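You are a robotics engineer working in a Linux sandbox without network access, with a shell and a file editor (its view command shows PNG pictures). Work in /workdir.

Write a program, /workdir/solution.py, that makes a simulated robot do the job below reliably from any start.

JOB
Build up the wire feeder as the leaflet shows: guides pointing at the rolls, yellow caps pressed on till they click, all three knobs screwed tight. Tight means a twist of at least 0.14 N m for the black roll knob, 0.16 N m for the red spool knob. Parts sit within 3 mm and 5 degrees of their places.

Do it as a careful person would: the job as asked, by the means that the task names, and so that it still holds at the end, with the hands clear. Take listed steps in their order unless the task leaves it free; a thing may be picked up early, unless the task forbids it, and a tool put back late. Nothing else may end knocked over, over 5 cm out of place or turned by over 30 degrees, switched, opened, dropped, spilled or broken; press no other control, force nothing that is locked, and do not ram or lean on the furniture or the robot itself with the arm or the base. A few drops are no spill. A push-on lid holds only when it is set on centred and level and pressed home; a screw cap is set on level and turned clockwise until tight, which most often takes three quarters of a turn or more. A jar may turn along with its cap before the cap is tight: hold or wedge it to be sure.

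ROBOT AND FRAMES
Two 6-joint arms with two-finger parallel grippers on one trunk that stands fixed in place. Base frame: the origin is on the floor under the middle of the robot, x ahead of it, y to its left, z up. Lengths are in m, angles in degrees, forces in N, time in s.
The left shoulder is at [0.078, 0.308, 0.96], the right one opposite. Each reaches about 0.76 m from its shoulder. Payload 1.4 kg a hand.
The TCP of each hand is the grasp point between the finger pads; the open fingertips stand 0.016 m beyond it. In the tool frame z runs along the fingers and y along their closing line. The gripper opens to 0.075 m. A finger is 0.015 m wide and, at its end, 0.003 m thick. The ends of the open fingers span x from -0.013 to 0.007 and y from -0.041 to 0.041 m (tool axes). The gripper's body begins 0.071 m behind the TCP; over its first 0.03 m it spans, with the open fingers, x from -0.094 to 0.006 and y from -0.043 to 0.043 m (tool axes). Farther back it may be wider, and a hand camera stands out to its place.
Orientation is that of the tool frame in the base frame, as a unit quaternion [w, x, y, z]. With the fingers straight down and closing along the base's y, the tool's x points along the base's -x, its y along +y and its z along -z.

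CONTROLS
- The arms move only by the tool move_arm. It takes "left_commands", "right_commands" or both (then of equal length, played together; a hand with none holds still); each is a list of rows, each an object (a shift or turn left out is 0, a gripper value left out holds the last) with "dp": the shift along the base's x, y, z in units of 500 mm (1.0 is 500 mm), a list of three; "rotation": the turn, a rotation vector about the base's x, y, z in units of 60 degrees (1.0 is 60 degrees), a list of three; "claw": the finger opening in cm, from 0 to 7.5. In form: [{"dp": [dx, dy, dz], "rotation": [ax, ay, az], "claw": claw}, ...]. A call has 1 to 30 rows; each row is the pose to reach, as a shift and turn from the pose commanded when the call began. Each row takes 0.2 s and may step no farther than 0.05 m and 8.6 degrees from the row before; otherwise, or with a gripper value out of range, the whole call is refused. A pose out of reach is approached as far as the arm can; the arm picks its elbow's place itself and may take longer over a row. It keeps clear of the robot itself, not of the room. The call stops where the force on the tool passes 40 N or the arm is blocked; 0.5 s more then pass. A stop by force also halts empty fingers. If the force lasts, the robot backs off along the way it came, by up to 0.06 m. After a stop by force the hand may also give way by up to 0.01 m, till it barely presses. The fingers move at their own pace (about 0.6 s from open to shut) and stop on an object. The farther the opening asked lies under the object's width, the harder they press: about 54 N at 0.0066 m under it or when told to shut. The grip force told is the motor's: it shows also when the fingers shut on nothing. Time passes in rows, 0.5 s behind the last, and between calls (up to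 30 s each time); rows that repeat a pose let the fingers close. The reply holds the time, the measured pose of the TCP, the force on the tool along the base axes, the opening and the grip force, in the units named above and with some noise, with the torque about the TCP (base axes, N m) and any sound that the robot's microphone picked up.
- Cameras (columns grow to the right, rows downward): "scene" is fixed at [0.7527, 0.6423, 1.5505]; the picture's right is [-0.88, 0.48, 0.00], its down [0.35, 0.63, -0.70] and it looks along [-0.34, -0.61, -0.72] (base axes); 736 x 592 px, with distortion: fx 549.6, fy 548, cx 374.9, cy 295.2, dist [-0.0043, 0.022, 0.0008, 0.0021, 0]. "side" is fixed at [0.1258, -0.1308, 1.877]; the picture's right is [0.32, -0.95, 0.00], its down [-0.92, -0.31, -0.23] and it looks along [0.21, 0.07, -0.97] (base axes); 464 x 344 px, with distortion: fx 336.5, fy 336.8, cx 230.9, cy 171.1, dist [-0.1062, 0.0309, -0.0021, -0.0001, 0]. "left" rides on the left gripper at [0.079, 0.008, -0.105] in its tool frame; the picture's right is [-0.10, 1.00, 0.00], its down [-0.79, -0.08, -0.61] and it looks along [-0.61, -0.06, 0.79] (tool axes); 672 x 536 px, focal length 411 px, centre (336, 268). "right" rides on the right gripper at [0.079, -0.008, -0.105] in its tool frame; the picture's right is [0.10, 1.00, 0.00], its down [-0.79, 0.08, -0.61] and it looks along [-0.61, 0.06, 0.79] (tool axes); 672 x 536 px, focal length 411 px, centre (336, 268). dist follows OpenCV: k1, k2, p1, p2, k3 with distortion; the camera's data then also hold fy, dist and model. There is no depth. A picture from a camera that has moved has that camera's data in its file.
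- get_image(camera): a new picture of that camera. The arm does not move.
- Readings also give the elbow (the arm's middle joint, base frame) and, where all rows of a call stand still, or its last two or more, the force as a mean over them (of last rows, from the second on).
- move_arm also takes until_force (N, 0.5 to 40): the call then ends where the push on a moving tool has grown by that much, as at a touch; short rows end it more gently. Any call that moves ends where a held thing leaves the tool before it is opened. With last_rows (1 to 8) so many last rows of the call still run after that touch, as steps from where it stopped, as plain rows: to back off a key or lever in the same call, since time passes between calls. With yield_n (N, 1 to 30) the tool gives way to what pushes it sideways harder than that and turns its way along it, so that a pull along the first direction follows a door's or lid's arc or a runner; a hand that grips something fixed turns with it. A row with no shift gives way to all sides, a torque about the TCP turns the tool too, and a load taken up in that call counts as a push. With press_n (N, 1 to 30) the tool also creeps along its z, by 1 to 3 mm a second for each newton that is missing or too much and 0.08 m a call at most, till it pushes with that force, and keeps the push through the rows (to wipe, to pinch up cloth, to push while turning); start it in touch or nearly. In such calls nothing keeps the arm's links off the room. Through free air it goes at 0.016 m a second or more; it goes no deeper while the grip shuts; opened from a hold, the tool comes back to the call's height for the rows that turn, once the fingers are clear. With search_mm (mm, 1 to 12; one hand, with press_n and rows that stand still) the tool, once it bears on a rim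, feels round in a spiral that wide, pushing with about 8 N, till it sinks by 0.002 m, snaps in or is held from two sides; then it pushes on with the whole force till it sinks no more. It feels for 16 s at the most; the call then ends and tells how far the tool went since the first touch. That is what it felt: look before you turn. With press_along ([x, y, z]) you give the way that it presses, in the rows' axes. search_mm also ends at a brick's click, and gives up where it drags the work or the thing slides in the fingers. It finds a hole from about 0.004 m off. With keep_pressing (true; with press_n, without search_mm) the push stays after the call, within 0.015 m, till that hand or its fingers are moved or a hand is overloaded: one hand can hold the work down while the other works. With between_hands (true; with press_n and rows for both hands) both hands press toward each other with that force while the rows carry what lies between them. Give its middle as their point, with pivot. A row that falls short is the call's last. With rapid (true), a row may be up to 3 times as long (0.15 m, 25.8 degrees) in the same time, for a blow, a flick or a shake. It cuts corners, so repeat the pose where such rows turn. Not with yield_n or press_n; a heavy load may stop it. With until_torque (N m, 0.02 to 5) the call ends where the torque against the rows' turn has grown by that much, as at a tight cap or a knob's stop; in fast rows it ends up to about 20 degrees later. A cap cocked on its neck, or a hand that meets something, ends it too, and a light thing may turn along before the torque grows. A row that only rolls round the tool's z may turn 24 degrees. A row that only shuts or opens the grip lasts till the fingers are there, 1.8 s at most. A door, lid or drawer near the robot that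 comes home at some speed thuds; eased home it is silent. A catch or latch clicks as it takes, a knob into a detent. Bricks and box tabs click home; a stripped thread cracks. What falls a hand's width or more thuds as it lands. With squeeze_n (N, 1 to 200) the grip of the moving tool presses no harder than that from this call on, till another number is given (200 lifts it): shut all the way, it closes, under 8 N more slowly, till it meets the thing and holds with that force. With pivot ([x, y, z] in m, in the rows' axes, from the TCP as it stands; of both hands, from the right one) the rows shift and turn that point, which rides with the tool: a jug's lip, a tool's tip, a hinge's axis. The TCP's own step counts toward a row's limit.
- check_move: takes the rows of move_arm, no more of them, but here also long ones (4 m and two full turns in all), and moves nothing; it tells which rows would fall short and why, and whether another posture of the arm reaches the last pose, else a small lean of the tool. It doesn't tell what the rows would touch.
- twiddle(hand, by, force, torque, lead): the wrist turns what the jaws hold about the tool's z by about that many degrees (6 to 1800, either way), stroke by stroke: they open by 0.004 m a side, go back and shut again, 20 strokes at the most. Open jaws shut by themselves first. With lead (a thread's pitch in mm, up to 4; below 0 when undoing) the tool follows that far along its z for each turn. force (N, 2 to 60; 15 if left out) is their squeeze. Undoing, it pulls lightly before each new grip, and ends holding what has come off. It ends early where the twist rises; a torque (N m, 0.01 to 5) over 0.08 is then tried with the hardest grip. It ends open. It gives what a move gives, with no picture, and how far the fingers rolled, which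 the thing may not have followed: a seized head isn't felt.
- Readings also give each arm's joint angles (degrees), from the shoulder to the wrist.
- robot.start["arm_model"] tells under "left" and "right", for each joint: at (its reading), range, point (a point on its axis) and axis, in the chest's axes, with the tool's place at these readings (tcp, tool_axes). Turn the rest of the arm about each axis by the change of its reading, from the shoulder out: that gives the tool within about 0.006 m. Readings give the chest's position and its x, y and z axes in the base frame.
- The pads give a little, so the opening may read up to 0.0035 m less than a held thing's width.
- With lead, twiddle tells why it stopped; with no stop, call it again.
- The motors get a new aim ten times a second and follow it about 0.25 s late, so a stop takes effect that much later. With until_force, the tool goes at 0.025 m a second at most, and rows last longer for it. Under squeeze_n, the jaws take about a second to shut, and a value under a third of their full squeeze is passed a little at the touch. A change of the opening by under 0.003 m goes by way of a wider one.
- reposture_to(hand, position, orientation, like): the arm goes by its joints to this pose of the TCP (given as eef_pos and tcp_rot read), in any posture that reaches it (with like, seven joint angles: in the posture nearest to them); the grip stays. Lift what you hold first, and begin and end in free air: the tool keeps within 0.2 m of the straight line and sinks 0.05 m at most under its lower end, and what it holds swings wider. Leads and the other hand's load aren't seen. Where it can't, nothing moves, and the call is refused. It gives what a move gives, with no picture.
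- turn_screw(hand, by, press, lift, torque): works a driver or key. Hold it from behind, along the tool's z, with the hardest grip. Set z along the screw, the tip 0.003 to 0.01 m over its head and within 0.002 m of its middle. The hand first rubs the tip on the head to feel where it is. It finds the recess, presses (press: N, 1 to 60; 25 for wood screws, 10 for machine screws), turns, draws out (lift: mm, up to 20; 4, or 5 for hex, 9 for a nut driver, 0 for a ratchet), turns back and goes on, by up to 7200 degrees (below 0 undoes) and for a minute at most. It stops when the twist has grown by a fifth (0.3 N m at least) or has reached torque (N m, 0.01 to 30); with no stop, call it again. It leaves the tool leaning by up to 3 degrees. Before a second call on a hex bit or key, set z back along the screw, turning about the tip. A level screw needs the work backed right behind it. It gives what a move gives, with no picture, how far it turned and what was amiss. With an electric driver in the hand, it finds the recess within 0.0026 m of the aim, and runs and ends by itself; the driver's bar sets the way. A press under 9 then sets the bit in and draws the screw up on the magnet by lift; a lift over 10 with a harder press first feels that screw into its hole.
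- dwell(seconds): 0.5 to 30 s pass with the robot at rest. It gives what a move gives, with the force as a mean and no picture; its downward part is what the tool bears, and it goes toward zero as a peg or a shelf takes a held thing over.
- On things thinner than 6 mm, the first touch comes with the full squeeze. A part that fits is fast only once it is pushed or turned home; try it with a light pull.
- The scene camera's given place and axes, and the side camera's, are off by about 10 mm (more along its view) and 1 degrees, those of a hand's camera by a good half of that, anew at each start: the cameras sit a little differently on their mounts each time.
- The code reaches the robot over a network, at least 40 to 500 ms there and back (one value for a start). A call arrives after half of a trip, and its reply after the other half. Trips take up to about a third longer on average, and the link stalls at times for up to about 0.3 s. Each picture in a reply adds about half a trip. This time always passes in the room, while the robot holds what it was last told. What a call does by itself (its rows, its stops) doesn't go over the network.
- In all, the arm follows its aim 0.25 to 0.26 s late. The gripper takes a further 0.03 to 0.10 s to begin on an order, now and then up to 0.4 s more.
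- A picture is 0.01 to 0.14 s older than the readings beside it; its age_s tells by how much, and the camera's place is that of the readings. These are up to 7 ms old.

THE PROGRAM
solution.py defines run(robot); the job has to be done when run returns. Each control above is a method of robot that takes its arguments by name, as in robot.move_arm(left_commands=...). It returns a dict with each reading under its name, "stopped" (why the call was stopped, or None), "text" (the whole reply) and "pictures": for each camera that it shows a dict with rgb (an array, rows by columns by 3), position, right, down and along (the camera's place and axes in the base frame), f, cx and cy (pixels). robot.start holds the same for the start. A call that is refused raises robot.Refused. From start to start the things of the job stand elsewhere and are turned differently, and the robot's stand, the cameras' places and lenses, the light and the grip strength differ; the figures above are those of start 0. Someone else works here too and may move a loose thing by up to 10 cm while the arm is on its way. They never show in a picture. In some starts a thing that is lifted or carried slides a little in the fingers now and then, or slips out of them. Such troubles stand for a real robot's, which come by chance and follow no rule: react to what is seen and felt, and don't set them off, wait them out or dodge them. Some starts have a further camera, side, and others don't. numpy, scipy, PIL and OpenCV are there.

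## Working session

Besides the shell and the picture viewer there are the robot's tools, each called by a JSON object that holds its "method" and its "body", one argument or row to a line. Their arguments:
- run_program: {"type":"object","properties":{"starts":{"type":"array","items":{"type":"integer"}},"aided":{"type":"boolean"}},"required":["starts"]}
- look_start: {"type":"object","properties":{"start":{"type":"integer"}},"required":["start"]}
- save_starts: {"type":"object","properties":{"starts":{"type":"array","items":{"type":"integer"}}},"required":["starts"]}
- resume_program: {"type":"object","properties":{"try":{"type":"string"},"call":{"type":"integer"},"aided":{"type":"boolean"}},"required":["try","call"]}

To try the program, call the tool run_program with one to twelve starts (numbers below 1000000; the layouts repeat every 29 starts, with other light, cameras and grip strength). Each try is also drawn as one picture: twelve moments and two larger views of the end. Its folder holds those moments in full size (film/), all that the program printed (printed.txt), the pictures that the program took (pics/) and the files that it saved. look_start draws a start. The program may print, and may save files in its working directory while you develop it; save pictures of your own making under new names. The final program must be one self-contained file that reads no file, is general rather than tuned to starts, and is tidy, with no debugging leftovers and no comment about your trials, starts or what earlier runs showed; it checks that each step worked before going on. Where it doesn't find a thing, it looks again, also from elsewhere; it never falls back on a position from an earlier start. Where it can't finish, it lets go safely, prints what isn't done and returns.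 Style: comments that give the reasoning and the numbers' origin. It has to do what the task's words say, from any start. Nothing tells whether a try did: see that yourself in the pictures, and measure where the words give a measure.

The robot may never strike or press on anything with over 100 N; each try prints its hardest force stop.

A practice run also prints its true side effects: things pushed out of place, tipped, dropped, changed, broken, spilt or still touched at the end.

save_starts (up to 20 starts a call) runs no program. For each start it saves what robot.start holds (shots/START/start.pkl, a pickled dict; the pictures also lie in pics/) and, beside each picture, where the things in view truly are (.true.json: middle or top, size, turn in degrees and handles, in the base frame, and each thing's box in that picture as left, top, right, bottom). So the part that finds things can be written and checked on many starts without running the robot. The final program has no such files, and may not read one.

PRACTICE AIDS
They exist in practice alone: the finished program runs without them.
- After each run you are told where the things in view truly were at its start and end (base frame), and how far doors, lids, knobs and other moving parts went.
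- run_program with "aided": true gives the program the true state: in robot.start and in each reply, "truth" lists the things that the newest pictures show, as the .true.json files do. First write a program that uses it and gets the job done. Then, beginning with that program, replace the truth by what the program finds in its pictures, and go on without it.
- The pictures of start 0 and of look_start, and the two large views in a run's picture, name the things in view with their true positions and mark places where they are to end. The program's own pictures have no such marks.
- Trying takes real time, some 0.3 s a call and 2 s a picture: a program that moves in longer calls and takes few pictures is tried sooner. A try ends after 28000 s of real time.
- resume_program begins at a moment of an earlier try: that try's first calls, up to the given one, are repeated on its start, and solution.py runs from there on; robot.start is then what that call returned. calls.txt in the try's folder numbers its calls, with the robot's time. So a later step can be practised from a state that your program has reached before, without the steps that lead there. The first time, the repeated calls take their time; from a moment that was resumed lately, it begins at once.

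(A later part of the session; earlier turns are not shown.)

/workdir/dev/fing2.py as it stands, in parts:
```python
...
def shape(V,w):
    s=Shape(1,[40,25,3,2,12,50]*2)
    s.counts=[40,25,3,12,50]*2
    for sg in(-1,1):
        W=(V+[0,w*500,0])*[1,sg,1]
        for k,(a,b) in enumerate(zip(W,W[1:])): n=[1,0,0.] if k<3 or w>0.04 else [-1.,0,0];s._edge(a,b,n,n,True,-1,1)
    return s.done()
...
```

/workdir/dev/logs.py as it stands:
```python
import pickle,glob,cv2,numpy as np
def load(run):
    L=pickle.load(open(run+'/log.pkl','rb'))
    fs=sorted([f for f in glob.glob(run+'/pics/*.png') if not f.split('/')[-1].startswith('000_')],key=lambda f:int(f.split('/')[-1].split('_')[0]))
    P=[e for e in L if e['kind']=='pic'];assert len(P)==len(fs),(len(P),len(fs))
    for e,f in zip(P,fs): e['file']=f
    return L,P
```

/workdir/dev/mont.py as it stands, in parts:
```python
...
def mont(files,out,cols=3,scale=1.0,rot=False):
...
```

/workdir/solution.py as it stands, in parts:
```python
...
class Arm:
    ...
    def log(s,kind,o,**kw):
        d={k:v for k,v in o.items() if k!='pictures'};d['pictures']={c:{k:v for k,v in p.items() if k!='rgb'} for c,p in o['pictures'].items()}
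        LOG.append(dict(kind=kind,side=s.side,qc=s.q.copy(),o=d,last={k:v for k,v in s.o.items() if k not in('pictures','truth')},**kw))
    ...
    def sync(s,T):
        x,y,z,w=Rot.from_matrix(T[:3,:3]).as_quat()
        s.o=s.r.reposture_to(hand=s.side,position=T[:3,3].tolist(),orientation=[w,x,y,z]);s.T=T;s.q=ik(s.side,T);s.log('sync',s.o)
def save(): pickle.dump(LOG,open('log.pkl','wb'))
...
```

```bash
mkdir -p /workdir/src; cd /workdir/src; cat > p1_geometry.py <<'E'
import itertools

import cv2
import numpy as np
from scipy.spatial.transform import Rotation

MM = 0.001
DEG = np.pi / 180
SIDES = ("left", "right")


# ---------------------------------------------------------------- rigid motions

def rx(a):
    c, s = np.cos(a), np.sin(a)
    return np.array([[1, 0, 0], [0, c, -s], [0, s, c]])


def ry(a):
    c, s = np.cos(a), np.sin(a)
    return np.array([[c, 0, s], [0, 1, 0], [-s, 0, c]])


def rz(a):
    c, s = np.cos(a), np.sin(a)
    return np.array([[c, -s, 0], [s, c, 0], [0, 0, 1]])


def pose(R=np.eye(3), p=(0, 0, 0)):
    T = np.eye(4)
    T[:3, :3], T[:3, 3] = R, p
    return T


def shift(x=0.0, y=0.0, z=0.0):
    return pose(p=(x, y, z))


def inv(T):
    return pose(T[:3, :3].T, -T[:3, :3].T @ T[:3, 3])


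def apply(T, points):
    return np.asarray(points) @ T[:3, :3].T + T[:3, 3]


def rotvec(R):
    return Rotation.from_matrix(R).as_rotvec()


def twist(x):
    """Pose from six numbers: a shift and a rotation vector."""
    return pose(cv2.Rodrigues(np.array(x[3:], float))[0], x[:3])


def untwist(T):
    return np.r_[T[:3, 3], rotvec(T[:3, :3])]


def adjoint(T):
    """Carries a small twist from frame T into T's parent frame."""
    R = T[:3, :3]
    return np.block([[R, np.cross(T[:3, 3], R.T).T], [np.zeros((3, 3)), R]])


def norm(v):
    return np.linalg.norm(v, axis=-1)


def unit(v):
    return v / np.maximum(norm(v), 1e-12)[..., None]


def wrap(a, period=2 * np.pi):
    return (a + period / 2) % period - period / 2


def yaw_of(T):
    return np.arctan2(T[1, 0], T[0, 0])


def tilt_of(T):
    return np.arccos(np.clip(T[2, 2], -1, 1))


# ------------------------------------------------------------------- kinematics
# Lengths and axes are those of robot.start["arm_model"], whose third joint is
# locked. Joints here: swing, shoulder, elbow, wrist pitch, wrist yaw, roll.
# The limits are the model's ranges less 2 degrees.

BASE = {"left": np.array([0.06, 0.3, 0.96]), "right": np.array([0.06, -0.3, 0.96])}
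LINKS = np.array([[0.02, 0, 0], [0, 0, 0.264], [0.245, 0, 0.06],
                  [0, 0, -0.074], [0, 0, 0], [-0.044, 0, -0.1663]])
AXES = (2, 1, 1, 1, 0, 2)
LOWER = np.array([-140, -88, -88, -178, -88, -118]) * DEG
UPPER = np.array([140, 118, 85, -2, 88, 118]) * DEG
FINGERS_DOWN = np.diag([-1.0, 1, -1])


def chain(side, q):
    """Tool pose, and a point on and the direction of each joint's axis."""
    R, p, points, axes = np.eye(3), BASE[side], [], []
    for angle, axis, link in zip(q, AXES, LINKS):
        points.append(p)
        axes.append(R[:, axis])
        R = R @ (rx, ry, rz)[axis](angle)
        p = p + R @ link
    return pose(R @ FINGERS_DOWN, p), np.array(points), np.array(axes)


def fk(side, q):
    return chain(side, q)[0]


def jacobian(side, q):
    T, points, axes = chain(side, q)
    return np.vstack([np.cross(axes, T[:3, 3] - points).T, axes.T])


def ik(side, T, slack=0.0):
    """Elbow-up joints for a tool pose; None within `slack` of full stretch."""
    R = T[:3, :3] @ FINGERS_DOWN
    wrist = T[:3, 3] - R @ LINKS[5] - BASE[side]
    swing = np.arctan2(wrist[1], wrist[0])
    M = rz(-swing) @ R
    pitch = np.arctan2(M[0, 2], M[2, 2])
    x, _, z = rz(-swing) @ wrist - ry(pitch) @ LINKS[3] - LINKS[0]
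    d, a, b = np.hypot(x, z), norm(LINKS[1]), norm(LINKS[2])
    if not 0.08 < d < a + b - slack:
        return None
    shoulder = np.arctan2(x, z) - np.arccos((a * a + d * d - b * b) / (2 * a * d))
    elbow = (np.pi - np.arccos((a * a + b * b - d * d) / (2 * a * b))
             - np.arctan2(LINKS[2, 0], LINKS[2, 2]))
    return np.array([swing, shoulder, elbow, pitch - shoulder - elbow,
                     np.arcsin(-M[1, 2]), np.arctan2(M[1, 0], M[1, 1])])
E
cat > p2_shapes.py <<'E'


# ----------------------------------------------------------------------- shapes

def ring(r, z, x=0, y=0, n=32):
    """Polygon whose mean radius is r."""
    a = np.arange(n) * 2 * np.pi / n
    r *= 1 + (np.pi / n) ** 2 / 3
    return np.c_[x + r * np.cos(a), y + r * np.sin(a), np.full(n, z)]


def rect(x0, x1, y0, y1, z):
    return np.array([[x0, y0, z], [x1, y0, z], [x1, y1, z], [x0, y1, z]], float)


def toothed(n, root, tip, root_half, tip_half, z):
    tooth = np.array([[root, -root_half, z], [tip, -tip_half, z],
                      [tip, tip_half, z], [root, root_half, z]])
    return np.vstack([tooth @ rz(k * 2 * np.pi / n).T for k in range(n)])


class Shape:
    """Convex solids (given in mm) with points sampled along their edges."""

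    def __init__(self, spacing=1.0):
        self.spacing, self.rows, self.solids = spacing, [], []

    def _edge(self, a, b, normal1, normal2, sharp, owner, spacing=None):
        n = max(1, round(norm(b - a) / (spacing or self.spacing)))
        points = a + (np.arange(n)[:, None] + 0.5) / n * (b - a)
        rest = np.r_[unit(b - a), normal1, normal2, sharp, owner]
        self.rows.append(np.c_[points * MM, np.tile(rest, (n, 1))])

    def solid(self, low, high, edges=True, creases=True, foot=True):
        """Solid between two polygons. Without creases only its outline shows."""
        n, owner = len(low), len(self.solids)
        low2, high2 = np.roll(low, -1, 0), np.roll(high, -1, 0)
        walls = unit(np.cross(low2 - low + high2 - high, high - low))
        up = unit(np.cross(high[1] - high[0], high[2] - high[1]))
        normals, corners = np.vstack([walls, up, -up]), np.vstack([low, high]) * MM
        self.solids.append((normals, (corners @ normals.T).max(0), corners))
        for i in range(n if edges else 0):
            self._edge(high[i], high2[i], walls[i], up, creases, owner)
            self._edge(low[i], high[i], walls[i], walls[i - 1], creases and n < 9, owner)
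            if foot:
                self._edge(low[i], low2[i], walls[i], -up, creases, owner)
        return self

    def cylinder(self, r, z0, z1, x=0, y=0, n=32, **how):
        return self.solid(ring(r, z0, x, y, n), ring(r, z1, x, y, n), **how)

    def box(self, x0, x1, y0, y1, z0, z1, **how):
        return self.solid(rect(x0, x1, y0, y1, z0), rect(x0, x1, y0, y1, z1), **how)

    def nose(self, r0, r1, x0, x1, z):
        """A cone or cylinder that lies along x."""
        R = ry(np.sign(x1 - x0) * np.pi / 2)
        return self.solid(ring(r0, 0, n=16) @ R.T + (x0, 0, z), ring(r1, 0, n=16) @ R.T + (x1, 0, z))

    def line(self, points, normal=(0, 0, 1), spacing=None):
        """An edge on a face, seen from the side to which `normal` points."""
        for a, b in zip(points, points[1:]):
            self._edge(a, b, normal, normal, True, -1, spacing)
        return self

    def loop(self, points, **how):
        return self.line(np.vstack([points, points[:1]]), **how)

    def done(self):
        rows = np.vstack(self.rows or [np.zeros((0, 14))])
        self.points, self.along = rows[:, :3], rows[:, 3:6]
        self.normal1, self.normal2 = rows[:, 6:9], rows[:, 9:12]
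        self.sharp, self.owner = rows[:, 12] > 0, rows[:, 13]
        return self

    def hides(self, eye, points, grow, owner=-1):
        """Which of the points lie behind one of the solids, grown by `grow`."""
        hidden = np.zeros(len(points), bool)
        distance, rays = norm(points - eye), unit(points - eye)
        for k, (normals, offsets, corners) in enumerate(self.solids):
            middle = corners.mean(0)
            radius = norm(corners - middle).max() + 2 * abs(grow)
            near = norm(middle - eye) ** 2 - (rays @ (middle - eye)) ** 2 < radius ** 2
            i = np.flatnonzero(near & ~hidden & (owner != k))
            if len(i):
                slope = rays[i] @ normals.T + 1e-12
                t = (offsets + grow - normals @ eye) / slope
                enter, leave = np.where(slope < 0, t, 0).max(1), np.where(slope > 0, t, 9).min(1)
                hidden[i] = enter < np.minimum(leave, distance[i] - 0.2 * MM)
        return hidden

    def visible(self, eye):
        """Indices of the edge points that show from `eye`: outlines and creases."""
        sight = eye - self.points
        front1, front2 = (sight * self.normal1).sum(1) > 0, (sight * self.normal2).sum(1) > 0
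        i = np.flatnonzero((front1 != front2) | (front1 & self.sharp))
        return i[~self.hides(eye, self.points[i], -0.05 * MM, self.owner[i])]

    def distance(self, points):
        """Lower bound on each point's distance from the shape; negative inside."""
        return np.min([(points @ normals.T - offsets).max(-1) for normals, offsets, _ in self.solids], 0)
E
cat > p3_models.py <<'E'


# ------------------------------------------------------- the feeder and its parts
# Sizes are in mm, measured by fitting these shapes to close-up pictures.
# Plate frame: origin in the middle of its top, x along the wire from the spool
# to the outlet, y from the pinion towards the pressure arms.
# Part frames: origin at the foot of the part, on the axis on which it is fitted.

PLATE_HEIGHT = 40 * MM
SOCKETS = ((-23, -11.15), (55, -11.15), (133, -11.15))
SHAFT = (55, -44.5)
STUDS = ((19, -26.7), (91, -26.7))
ARM_SEATS = ((19, 22.3), (91, 22.3))
LONG_PINS = tuple((x - 20, y) for x, y in ARM_SEATS)
SPINDLE = (-108, 21.4)


def plate_shape():
    s = Shape(1.5).box(-170, 170, -80, 80, -40, -0.5, edges=False)
    s.loop(rect(-168, 168, -78, 78, 0), spacing=4)
    for x, y in itertools.product((-160, 160), (-70, 70)):
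        s.loop(ring(3.3, 0.3, x, y, 16))
    for x, y in SOCKETS:
        s.box(x - 10.1, x + 10.1, y - 10.1, y + 10.1, 0, 7, creases=False)
    s.box(SHAFT[0] - 3.75, SHAFT[0] + 3.75, SHAFT[1] - 3.75, SHAFT[1] + 3.75, 0, 15.4)
    posts = [(19.8, 0, 3, *SPINDLE, 64), (7.9, 3, 46.5, *SPINDLE, 32), (4.7, 46.5, 60.3, *SPINDLE, 24)]
    for stud, (x, y) in zip(STUDS, ARM_SEATS):
        posts += [(3.9, 0, 30, *stud, 24), (3.9, 0, 33.3, x - 20, y, 24), (3.9, 0, 15.4, x + 20, y, 24)]
    for post in posts:
        s.cylinder(*post, creases=False)
    return s.done()


def finger_shape(opening):
    """The two fingers in the tool frame, with the outline that the hand's camera sees."""
    outline = np.array([(6.7, 20.6, -43.2), (6.5, 7.6, -11.4), (6.3, 2.7, 16.4),
                        (5.4, 0.05, 16.4), (-6.8, -0.3, 13.9), (-44.3, 1.7, -28.2)])
    s, half = Shape(), opening / MM / 2
    for sign in (-1, 1):
        points = (outline + (0, half, 0)) * (1, sign, 1)
        s.line(points if half > 20 else points[:4], normal=(1, 0, 0))
        sections = [rect(back, 6.5, *sorted((sign * half, sign * (half + thick))), z)
                    for back, thick, z in ((-82, 30, -71), (-30, 7.6, -11.4), (-6, 2.7, 16.4))]
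        for low, high in zip(sections, sections[1:]):
            s.solid(low, high, edges=False)
    return s.done()


def guide_shape(*back):
    return Shape().box(-6.9, 6.9, -6.9, 6.9, 0, 32).nose(4.3, 1.1, 7, 19, 14).nose(*back, 14).done()


def arm_shape():
    s = Shape().box(-29, 29, -10, 10, 0, 24.4).box(-8, 8, -29.2, -10, 20.5, 24.4)
    s.cylinder(11, 9.1, 18.3, 0, -22).loop(ring(3.85, 24.8, 0, -22))
    return s.loop(ring(4.35, 24.4, -20, 0)).loop(ring(4.35, 24.4, 20, 0)).done()


def spool_shape():
    s = Shape(1.5).cylinder(50, 0, 3, n=96).cylinder(44, 3, 42, n=48).cylinder(50, 42, 45, n=96)
    s.loop(ring(28.85, 45, n=64)).loop(ring(11.2, 45)).loop(ring(8.25, 45))
    for k, y in itertools.product(range(3), (-1.2, 1.2)):
        s.line(np.array([(12, y, 45), (28, y, 45)]) @ rz(k * 120 * DEG).T, spacing=0.7)
    return s.done()


def gear_shape(teeth, hub, height, hole):
    tip = teeth / 2 + 1         # module 1
    s = Shape().cylinder(tip - 0.5, 0, 7.9, edges=False).cylinder(hub, 8, height)
    return s.loop(toothed(teeth, tip - 2.2, tip, 1.1, 0.4, 8), spacing=2).loop(hole, spacing=0.5).done()


PLATE = plate_shape()
SHAPES = dict(
    white=guide_shape(5.4, 5.4, -7, -15), green=guide_shape(4.3, 1.1, -7, -19), brass=guide_shape(5.4, 5.4, -7, -15),
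    pinion=gear_shape(34, 9, 20, rect(-4, 4, -4, 4, 20)), gear=gear_shape(42, 11, 19.5, ring(4.35, 19.5)),
    roll=Shape().cylinder(15, 0, 12).loop(ring(11.3, 12)).done(), arm=arm_shape(), spool=spool_shape(),
    knob=Shape().cylinder(13, 0, 22).done(),
    cap=Shape().cylinder(8, 0, 14).solid(ring(8, 14), ring(6.15, 17), foot=False).done(),
    nut=Shape().cylinder(18, 0, 3).cylinder(16, 3, 19.9, edges=False).loop(ring(5.3, 20)).loop(toothed(8, 14.25, 18, 3.7, 2, 20)).done())
E
cat > p4_vision.py <<'E'


# ----------------------------------------------------------------------- vision
# `view` always is the pose of a shape in the frame of the camera.

class Picture:
    """An undistorted picture; T is the camera's pose in the base frame."""

    def __init__(self, data):
        self.rgb, self.f = np.ascontiguousarray(data["rgb"]), data["f"]
        # Pixel centres are at whole numbers here and at halves in the camera's data.
        self.centre = np.array([data["cx"], data["cy"]]) - 0.5
        self.size = np.array(self.rgb.shape[1::-1])
        if "dist" in data:
            given, square = (np.array([[self.f, 0, self.centre[0]], [0, fy, self.centre[1]], [0, 0, 1]])
                             for fy in (data["fy"], self.f))
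            self.rgb = cv2.undistort(self.rgb, given, np.array(data["dist"]), None, square)
        axes = np.array([data["right"], data["down"], data["along"]]).T
        self.T = pose(Rotation.from_matrix(axes).as_matrix(), data["position"])
        self.smooth = cv2.GaussianBlur(self.rgb.astype(np.float32), (0, 0), 0.7)
        self.gradient = [cv2.Scharr(self.smooth, -1, *order) / 32 for order in ((1, 0), (0, 1))]
        self.in_front = []      # (shape, view) of things that ride before the lens

    def pixels(self, points):
        return points[..., :2] / np.maximum(points[..., 2:], MM) * self.f + self.centre

    def inside(self, uv, border=3):
        return ((uv > border) & (uv < self.size - 1 - border)).all(-1)

    def rays(self, uv):
        xy = (np.asarray(uv) - self.centre) / self.f
        return np.concatenate([xy, np.ones_like(xy[..., :1])], -1)

    def on_level(self, uv, z):
        """Where the rays through these pixels meet the level plane at height z."""
        rays = self.rays(uv) @ self.T[:3, :3].T
        return self.T[:3, 3] + rays * (z - self.T[2, 3]) / np.minimum(rays[..., 2:], -0.01)

    def edges_across(self, uv, normals, reach):
        """Offsets and weights of the four clearest edges along each normal."""
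        steps = np.arange(-reach, reach + 1.0)
        grid = (uv[:, None] + steps[:, None] * normals[:, None]).astype(np.float32)
        gx, gy = (cv2.remap(g, grid, None, cv2.INTER_CUBIC) for g in self.gradient)
        nx, ny = normals[:, 0, None, None], normals[:, 1, None, None]
        across, along = norm(gx * nx + gy * ny), norm(gy * nx - gx * ny)
        a, b, c = across[:, :-2], across[:, 1:-1], across[:, 2:]
        # An edge counts only as far as it runs the way of the model's edge.
        strength = np.where((b > a) & (b >= c), np.maximum(b - 1.5 * along[:, 1:-1], 0), 0)
        offset = steps[1:-1] + 0.5 * (a - c) / np.minimum(a - 2 * b + c, -1e-6)
        best = np.argsort(-strength, 1)[:, :4]
        strength, offset = (np.take_along_axis(v, best, 1) for v in (strength, offset))
        # Three grey levels a pixel is just clear of the cameras' grain.
        weight = strength ** 2 / (strength ** 2 + 9) * np.sqrt(strength / (strength[:, :1] + 1e-6))
        return np.clip(offset, -reach, reach), weight


def edge_points(pic, shape, view, blockers=()):
    """Indices, pixels and normals of the shape's edge points that show in the picture."""
    i = shape.visible(inv(view)[:3, 3])
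    points = apply(view, shape.points[i])
    i = i[(points[:, 2] > 0.03) & pic.inside(pic.pixels(points))]
    for other, other_view in [*pic.in_front, *blockers]:
        back = inv(other_view)
        i = i[~other.hides(back[:3, 3], apply(back @ view, shape.points[i]), 0.7 * MM)]
    points = apply(view, shape.points[i])
    uv = pic.pixels(points)
    along = unit(pic.pixels(points + shape.along[i] @ view[:3, :3].T * 1e-4) - uv)
    return i, uv, np.c_[-along[:, 1], along[:, 0]]


class Fit:
    """Pulls a shape's edges onto those in the picture, from coarse to fine.

    `spread` is the uncertainty of the guess (shift and turn in the shape's frame),
    `blurs` the capture ranges in pixels. Gives view, its information matrix, and
    score: the share of the edge points that found an edge.
    """

    def __init__(self, pic, shape, guess, spread, blurs=(3, 1.5, 0.8), blockers=()):
        self.view, self.information, self.score, self.count = guess, np.zeros((6, 6)), 0.0, 0
        prior = np.diag(1 / np.square(spread))
        for blur in blurs:
            i, uv, normals = edge_points(pic, shape, self.view, blockers)
            if len(i) < 12:
                return
            offsets, weights = pic.edges_across(uv, normals, int(2.5 * blur + 3))
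            for _ in range(5):
                points = apply(self.view, shape.points[i])
                misses = offsets - ((pic.pixels(points) - uv) * normals).sum(1)[:, None]
                votes = weights * np.exp(-0.5 * (misses / blur) ** 2)
                total = votes.sum(1)
                miss, found = (votes * misses).sum(1) / (total + 1e-9), total / (total + 0.25)
                pull = np.c_[normals, -(normals * points[:, :2]).sum(1) / points[:, 2]]
                pull = pull * pic.f / points[:, 2:] @ self.view[:3, :3]
                J = np.c_[pull, np.cross(shape.points[i], pull)]
                weighted = J.T * found / (1.5 * blur) ** 2
                step = np.linalg.solve(weighted @ J + prior,
                                       weighted @ miss - prior @ untwist(inv(guess) @ self.view))
                self.view = self.view @ twist(step)
        self.information, self.score, self.count = weighted @ J, found.mean() / 0.8, len(i)


def spread(across, up, tilt, turn):
    """Uncertainty of a pose, given in mm and degrees."""
    return np.array([across * MM, across * MM, up * MM, tilt * DEG, tilt * DEG, turn * DEG])


def find_plate(pic, z):
    """Finds the plate by its three black sockets in a row and the black spool seat.

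    z, the height of its top, need only be roughly right: the scale is fitted too.
    """
    grey = np.log(pic.smooth.mean(2) + 10)
    size = int(0.045 * pic.f / (pic.T[2, 3] - z)) | 1
    darkness = cv2.GaussianBlur(cv2.morphologyEx(grey, cv2.MORPH_BLACKHAT, np.ones((size, size))), (0, 0), size / 10)
    peaks = (darkness == cv2.dilate(darkness, np.ones((size // 2, size // 2)))) & (darkness > 0.35)
    spots = pic.on_level(np.argwhere(peaks)[:, ::-1], z)
    dark = np.array([(*xy, 4) for xy in (*SOCKETS, SPINDLE)]) * MM
    bare = np.array([(x, y, 0) for x in (-145, -60, -35, 125, 150) for y in (-45, 55)]) * MM
    guesses = []
    for a, b in itertools.permutations(spots[norm(spots[:, :2]) < 0.9], 2):
        scale = norm(dark[2] - dark[0]) / norm(b - a)
        if 0.75 < scale < 1.3:
            middle = pic.T[:3, 3] + scale * ((a + b) / 2 - pic.T[:3, 3])
            view = inv(pic.T) @ pose(rz(np.arctan2(*(b - a)[1::-1])), middle) @ shift(*-dark[1])
            uv = pic.pixels(apply(view, np.vstack([dark, bare])))
            u, v = np.clip(np.round(uv), 0, pic.size - 1).astype(int).T
            guesses.append((np.sort(darkness[v, u][:4])[:2].mean() - darkness[v, u][4:].mean(), view))
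    guesses.sort(key=lambda guess: -guess[0])
    fits = [Fit(pic, PLATE, view, spread(10, 15, 3, 3), (6, 4, 3, 2, 1.2, 0.8)) for _, view in guesses[:4]]
    return max(fits, key=lambda fit: fit.score, default=None)
E
cat > ../dev/build.py <<'E'
import glob,sys
src=''.join(open(f).read() for f in sorted(glob.glob('/workdir/src/p*.py')))
open('/workdir/dev/sol.py','w').write(src)
if len(sys.argv)>1:
    extra=''.join('\n'+open(f).read() for f in sys.argv[1:] if f!='final')
    open('/workdir/solution.py','w').write(src+extra)
E
cd ../dev; python build.py; cat > t.py <<'E'
from sol import *
import pickle,time
np.set_printoptions(precision=3,suppress=True,linewidth=200)
out={}
for i in range(29):
    s=pickle.load(open(f'../shots/{i}/start.pkl','rb'));t=time.time();line=''
    for c in('scene','side','left','right'):
        pic=Picture(s['pictures'][c]);f=find_plate(pic,0.78)
        if f: T=pic.T@f.view;line+=f' | {f.score:.2f} {f.count:4d} {T[0,3]:.3f} {T[1,3]:6.3f} {T[2,3]:.3f} {yaw_of(T)/DEG:4.0f}';out[i,c]=(f.score,T,f.view)
        else: line+=' | none'
    print(i,line,round(time.time()-t,1))
pickle.dump(out,open('plates.pkl','wb'))
E
python t.py
```

```text
0  | 0.83 1093 0.502 -0.035 0.797  -91 | 0.30 1084 0.753 -0.016 0.680   -6 | 0.15  770 0.462  0.148 0.852  101 | 0.31 1092 0.481 -0.179 0.770   87 0.8
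1  | 0.82 1092 0.459 -0.044 0.782  -90 | 0.34  522 0.350  0.411 1.002  -95 | 0.19 1090 0.436 -0.081 0.710  164 | 0.74 1080 0.453 -0.042 0.793  -90 0.8
2  | 0.84 1093 0.518  0.070 0.780  -89 | 0.27 1099 0.464  0.095 0.591   80 | 0.18 1001 0.462 -0.032 0.804   46 | 0.23 1082 0.426 -0.239 0.763  -57 0.8
3  | 0.25 1092 0.326 -0.150 0.748   10 | 0.28 1097 0.623  0.002 0.651   -1 | 0.20  456 0.362  0.644 0.816   14 | 0.20 1070 0.478 -0.627 0.772  -24 0.7
4  | 0.84 1093 0.556 -0.019 0.772  -91 | 0.78 1093 0.552 -0.001 0.783  -90 | 0.19 1044 0.673  0.035 0.702  -36 | 0.18 1087 0.438 -0.297 0.780 -103 0.7
5  | 0.85 1069 0.506 -0.084 0.785  -91 | 0.25 1092 0.622 -0.275 0.525  117 | 0.25  538 0.469  0.093 0.814  135 | 0.18 1088 0.449 -0.046 0.799 -169 0.7
6  | 0.84 1093 0.452  0.109 0.786  -89 | 0.30 1077 0.736  0.406 0.486  157 | 0.87  931 0.450  0.097 0.781  -88 | 0.75 1089 0.443  0.115 0.779  -87 0.8
7  | 0.84 1092 0.464 -0.101 0.800  -89 | 0.27 1094 0.432 -0.184 1.086 -161 | 0.24 1002 0.453 -0.170 0.755  -87 | 0.83 1044 0.446 -0.090 0.785  -88 0.8
8  | 0.82 1076 0.502  0.037 0.769  -90 | 0.27 1093 0.396 -0.148 1.059   69 | 0.16 1080 0.472 -0.011 0.703  -45 | 0.73 1035 0.493  0.045 0.775  -91 0.7
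9  | 0.21  781 -0.212 -0.437 0.982   91 | 0.42 1093 0.436 -0.145 0.580  -32 | 0.71 1089 0.446 -0.039 0.758  -92 | 0.26  888 0.471 -0.192 0.754  -85 0.9
10  | 0.88 1092 0.449  0.346 0.772  -45 | 0.32 1053 0.269 -0.857 0.470  163 | 0.82 1082 0.410  0.337 0.766  -48 | 0.20  844 0.812 -0.087 0.764   47 0.7
11  | 0.81 1093 0.416  0.021 0.775  -90 | 0.26 1095 0.534  0.191 0.620 -102 | 0.87 1006 0.456  0.036 0.787  -88 | 0.80 1083 0.432  0.048 0.770  -85 0.7
12  | 0.85 1090 0.445 -0.075 0.776  -90 | 0.32 1092 0.815 -0.164 0.758  154 | 0.16  850 0.346  0.255 0.820  102 | 0.81 1073 0.461 -0.105 0.787  -92 0.8
13  | 0.83 1093 0.507 -0.052 0.767  -89 | 0.33 1090 0.907 -0.002 0.628  159 | 0.19  954 0.385  0.555 0.851   89 | 0.18  911 0.437  0.056 0.784  -84 0.8
14  | 0.79 1100 0.516  0.001 0.780  -90 | 0.27 1091 -0.084  0.443 0.337   88 | 0.31 1090 0.403  0.113 0.842   97 | 0.19  475 0.389 -0.116 0.767   17 0.8
15  | 0.84 1076 0.482  0.002 0.783  -90 | 0.20  995 0.462 -0.736 0.571  -66 | 0.18 1035 0.493  0.210 0.715   72 | 0.21 1079 0.519 -0.299 0.727  147 0.8
16  | 0.77 1076 0.503 -0.046 0.811  -89 | 0.32 1094 0.357 -0.202 0.692 -162 | 0.20  838 0.415  0.216 0.834  105 | 0.28 1091 0.510 -0.275 0.748  -23 0.7
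17  | 0.84 1077 0.499 -0.092 0.787  -90 | 0.32  726 0.911  0.119 0.627 -168 | 0.59 1088 0.486 -0.120 0.777  -94 | 0.70 1087 0.487 -0.099 0.778  -88 0.8
18  | 0.83 1094 0.471 -0.074 0.776  -89 | 0.30 1083 0.766 -0.148 0.569  -59 | 0.31 1031 0.430 -0.029 0.815  -85 | 0.74 1086 0.438 -0.065 0.765  -92 0.9
19  | 0.82 1080 0.513  0.065 0.789  -89 | 0.32 1093 0.446  0.011 0.666  163 | 0.63 1088 0.492  0.116 0.766  -86 | 0.21  713 0.407 -0.641 0.835   96 0.8
20  | 0.83 1093 0.528  0.007 0.772  -90 | 0.73 1093 0.538 -0.013 0.769  -90 | 0.23  692 0.441  0.105 0.774   93 | 0.22  950 0.396 -0.326 0.834  -62 0.8
21  | 0.83 1090 0.450 -0.060 0.788  -89 | 0.31 1105 0.357  0.020 0.844 -111 | 0.74 1089 0.453 -0.039 0.761  -91 | 0.19  692 0.382 -0.392 0.712  116 0.8
22  | 0.84 1075 0.493  0.040 0.770  -90 | 0.80 1108 0.487  0.044 0.772  -89 | 0.85  970 0.487  0.038 0.780  -93 | 0.21 1077 0.590 -0.150 0.735  -43 0.8
23  | 0.82 1092 0.557 -0.113 0.786  -90 | 0.68 1108 0.563 -0.086 0.770  -90 | 0.17  676 0.444  0.064 0.749   92 | 0.29 1080 0.724 -0.212 0.816  -89 0.8
24  | 0.88 1076 0.534 -0.105 0.810  -89 | 0.30 1092 0.294 -0.120 0.981 -153 | 0.17  801 0.449  0.636 0.838 -102 | 0.71 1088 0.539 -0.086 0.780  -88 0.7
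25  | 0.84 1084 0.477 -0.054 0.757  -90 | 0.77 1082 0.488 -0.044 0.790  -90 | 0.52 1089 0.495 -0.052 0.769  -91 | 0.23  763 0.344 -0.771 0.716 -171 0.8
26  | 0.84 1092 0.455 -0.103 0.768  -90 | 0.74 1094 0.451 -0.107 0.778  -90 | 0.85 1002 0.442 -0.094 0.774  -90 | 0.84 1072 0.448 -0.103 0.777  -89 0.9
27  | 0.25 1042 -0.181  0.384 0.887  -85 | 0.41 1108 0.604 -0.092 0.593  -92 | 0.25  705 0.779 -0.061 0.802  179 | 0.67 1087 0.541 -0.094 0.772  -90 0.8
28  | 0.84 1094 0.536  0.115 0.768  -90 | 0.30 1093 0.411 -0.517 0.750 -112 | 0.27  816 0.405  0.121 0.841   91 | 0.17  899 0.524 -0.072 0.787 -107 0.8
```

```bash
cd /workdir/dev; python - <<'E'
from logs import *; from mont import mont
L,P=load('../runs/007_start58')
mont([e['file'] for e in P[:4]],'../v/a.jpg',2,1.0,True)
mont([f'../shots/{i}/pics/000_scene.png' for i in (4,10,14,22,23,27)],'../v/b.jpg',3,0.75)
E
```

```text
(no output)
```

View /workdir/v/a.jpg

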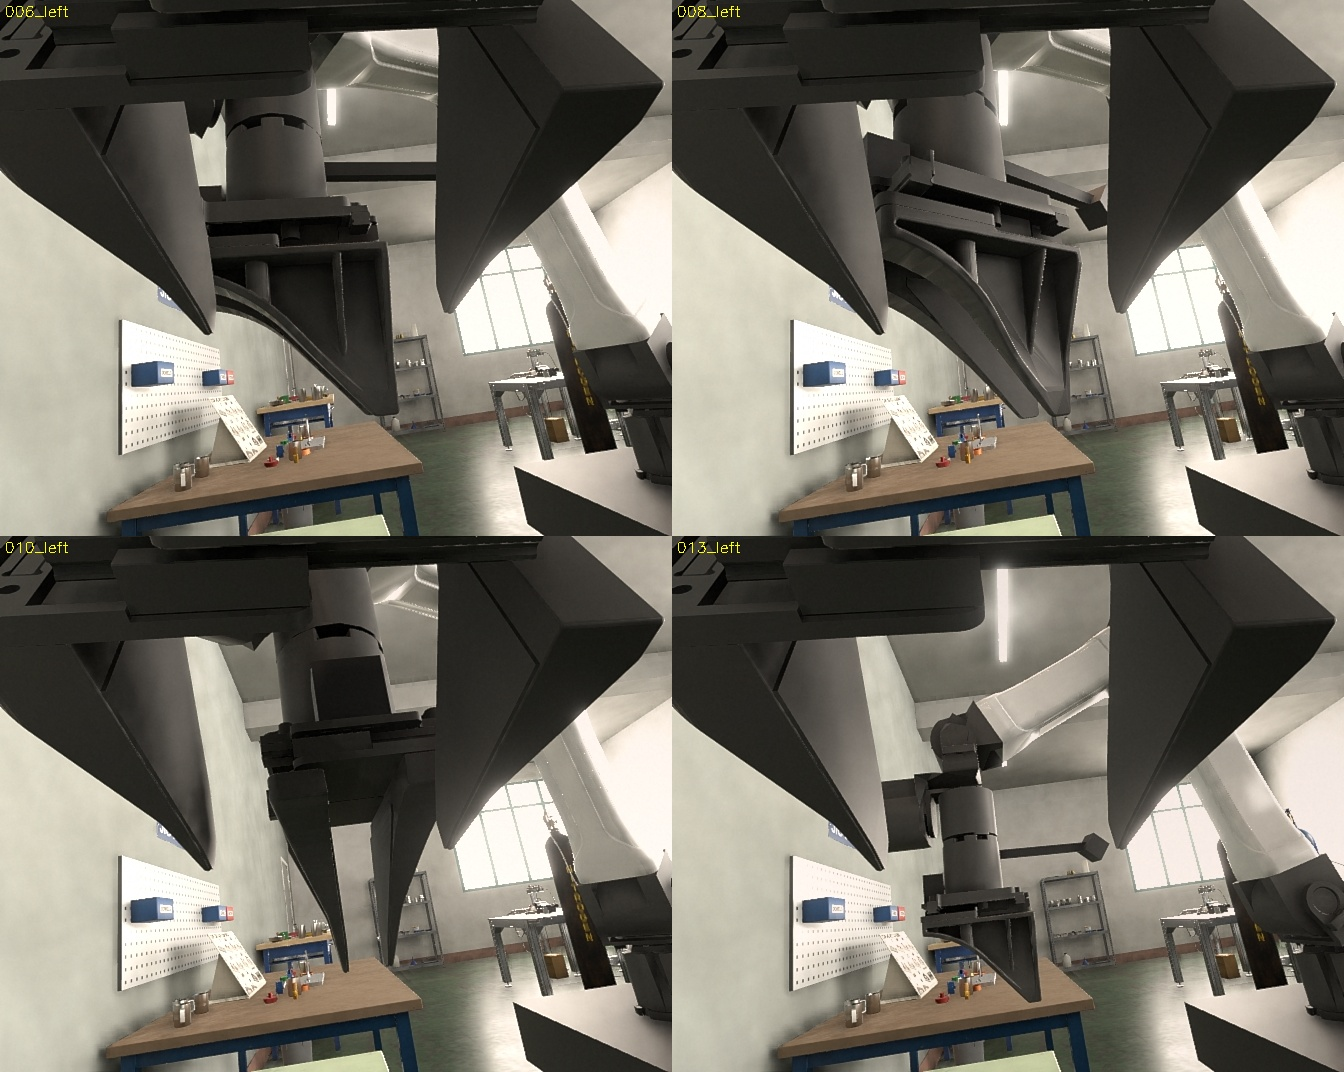

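View /workdir/v/b.jpg

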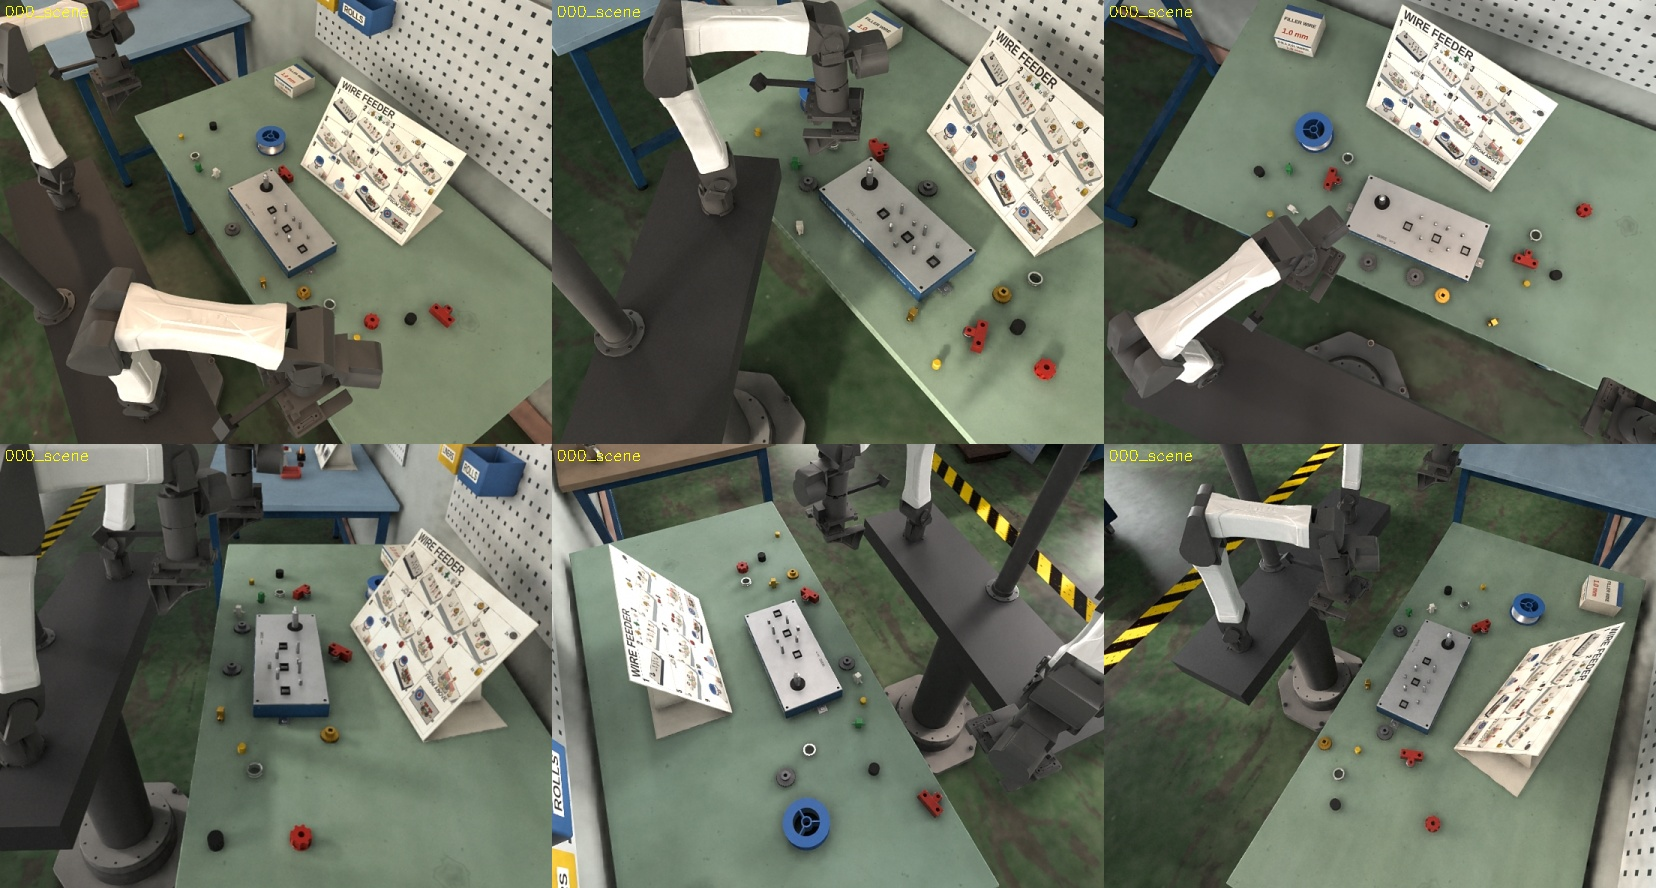

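```bash
cd /workdir/dev; cat > truth.py <<'E'
import json,glob,numpy as np,pickle
KIND={'white inlet guide':'white','green middle guide':'green','brass outlet guide':'brass','brass pinion':'pinion','grey drive gear':'gear','steel feed roll':'roll','red pressure arm':'arm','blue wire spool':'spool','black roll knob':'knob','yellow pivot cap':'cap','red spool knob':'nut'}
def things(i):
    out={}
    for f in glob.glob(f'/workdir/shots/{i}/pics/*.true.json'):
        for t in json.load(open(f))['things']: out[t['name'],tuple(t.get('centre',t.get('top',())))]=t
    return list(out.values())
def plate(i):
    D=pickle.load(open('/workdir/dev/plates.pkl','rb'));Ts=[D[i%29,c][1] for c in('scene','side','left','right') if D[i%29,c][0]>.5]
    return np.r_[np.mean([T[:2,3] for T in Ts],0),.78],np.radians(-45 if i%29==10 else -90)
E
python - <<'E'
from truth import *; from sol import *
for i in range(29):
    th=things(i);p,y=plate(i);Tp=pose(rz(y),p)
    d=lambda c:min(norm(np.array(c[:2])-BASE[s][:2]) for s in SIDES)
    far=[(KIND[t['name']],round(float(d(t['centre'])),3)) for t in th if t['name'] in KIND and d(t['centre'])>.58]
    lf=[t for t in th if t['name'] not in KIND]
    print(i,len(th),'stud %.2f %.2f spin %.2f'%tuple(d(apply(Tp,np.r_[s,0]*MM)) for s in (*STUDS,SPINDLE)),far,[(t['name'][:7],(apply(inv(Tp),t['centre'])*1000).round().tolist(),round(t['yaw']-y/DEG)) for t in lf])
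print(lf)
E
```

```text
0 16 stud 0.48 0.45 spin 0.52 [('spool', 0.645)] []
1 16 stud 0.44 0.40 spin 0.48 [] []
2 16 stud 0.50 0.51 spin 0.50 [('roll', 0.588), ('arm', 0.633), ('spool', 0.714), ('nut', 0.64)] []
numpy/_core/fromnumeric.py:3860: RuntimeWarning: Mean of empty slice.
  return _methods._mean(a, axis=axis, dtype=dtype,
numpy/_core/_methods.py:144: RuntimeWarning: invalid value encountered in scalar divide
  ret = ret.dtype.type(ret / rcount)
Traceback (most recent call last):
  File "<stdin>", line 3, in <module>
  File "/workdir/dev/sol.py", line 31, in pose
    T[:3, :3], T[:3, 3] = R, p
               ~^^^^^^^
ValueError: could not broadcast input array from shape (2,) into shape (3,)
```

```bash
cd /workdir/dev; sed -i 's/if D\[i%29,c\]\[0\]>.5\]/if D[i%29,c][0]>.5] or [np.array([[0,0,0,.5],[0,0,0,0]])]/' truth.py; python - <<'E'
from truth import *; from sol import *
for i in range(29):
    th=things(i);p,y=plate(i);Tp=pose(rz(y),p)
    d=lambda c:min(norm(np.array(c[:2])-BASE[s][:2]) for s in SIDES)
    far=[(KIND[t['name']],round(float(d(t['centre'])),3)) for t in th if t['name'] in KIND and d(t['centre'])>.58]
    print(i,len(th),'stud %.2f %.2f spin %.2f'%tuple(d(apply(Tp,np.r_[s,0]*MM)) for s in (*STUDS,SPINDLE)),far)
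j=json.load(open('../shots/4/pics/000_scene.true.json'));print({k:v for k,v in j.items() if k!='things'})
E
ls ../runs/010_start58
```

```text
0 16 stud 0.48 0.45 spin 0.52 [('spool', 0.645)]
1 16 stud 0.44 0.40 spin 0.48 []
2 16 stud 0.50 0.51 spin 0.50 [('roll', 0.588), ('arm', 0.633), ('spool', 0.714), ('nut', 0.64)]
3 16 stud 0.50 0.46 spin 0.50 [('arm', 0.595), ('nut', 0.605)]
4 16 stud 0.54 0.51 spin 0.55 [('arm', 0.613), ('arm', 0.703), ('spool', 0.639), ('knob', 0.616)]
5 16 stud 0.46 0.44 spin 0.54 [('pinion', 0.604), ('spool', 0.626)]
6 16 stud 0.42 0.46 spin 0.42 [('spool', 0.693)]
7 16 stud 0.41 0.39 spin 0.51 [('nut', 0.603)]
8 16 stud 0.50 0.48 spin 0.48 [('gear', 0.604), ('arm', 0.607), ('spool', 0.617)]
9 16 stud 0.43 0.40 spin 0.47 [('nut', 0.626)]
10 16 stud 0.36 0.42 spin 0.34 [('pinion', 0.601), ('roll', 0.665), ('knob', 0.641), ('nut', 0.707)]
11 16 stud 0.45 0.42 spin 0.43 [('gear', 0.6)]
12 16 stud 0.41 0.39 spin 0.50 [('gear', 0.597), ('nut', 0.607)]
13 16 stud 0.48 0.45 spin 0.53 [('gear', 0.635), ('spool', 0.651)]
14 16 stud 0.51 0.48 spin 0.51 [('roll', 0.599), ('roll', 0.599), ('spool', 0.626), ('nut', 0.72)]
15 16 stud 0.49 0.45 spin 0.48 [('gear', 0.64), ('gear', 0.621)]
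16 16 stud 0.48 0.45 spin 0.52 [('gear', 0.685)]
17 16 stud 0.44 0.42 spin 0.54 [('gear', 0.65), ('gear', 0.623)]
18 16 stud 0.42 0.39 spin 0.49 []
19 16 stud 0.47 0.51 spin 0.48 [('arm', 0.593), ('arm', 0.607), ('spool', 0.665)]
20 16 stud 0.53 0.49 spin 0.53 [('arm', 0.673), ('nut', 0.611)]
21 16 stud 0.43 0.40 spin 0.48 [('spool', 0.585)]
22 16 stud 0.49 0.47 spin 0.48 [('arm', 0.603), ('spool', 0.739)]
23 16 stud 0.51 0.49 spin 0.60 [('gear', 0.63), ('spool', 0.62)]
24 16 stud 0.49 0.46 spin 0.57 [('gear', 0.635), ('gear', 0.658), ('spool', 0.679), ('nut', 0.671)]
25 16 stud 0.46 0.43 spin 0.51 [('spool', 0.641)]
26 16 stud 0.40 0.38 spin 0.50 [('spool', 0.595), ('nut', 0.642)]
27 16 stud 0.49 0.47 spin 0.58 [('arm', 0.607), ('spool', 0.688), ('nut', 0.694)]
28 16 stud 0.49 0.53 spin 0.50 [('spool', 0.623), ('nut', 0.594)]
{'time_s': 0.0}
calls.txt
film
film.png
log.pkl
pics
printed.txt
solution.py
```

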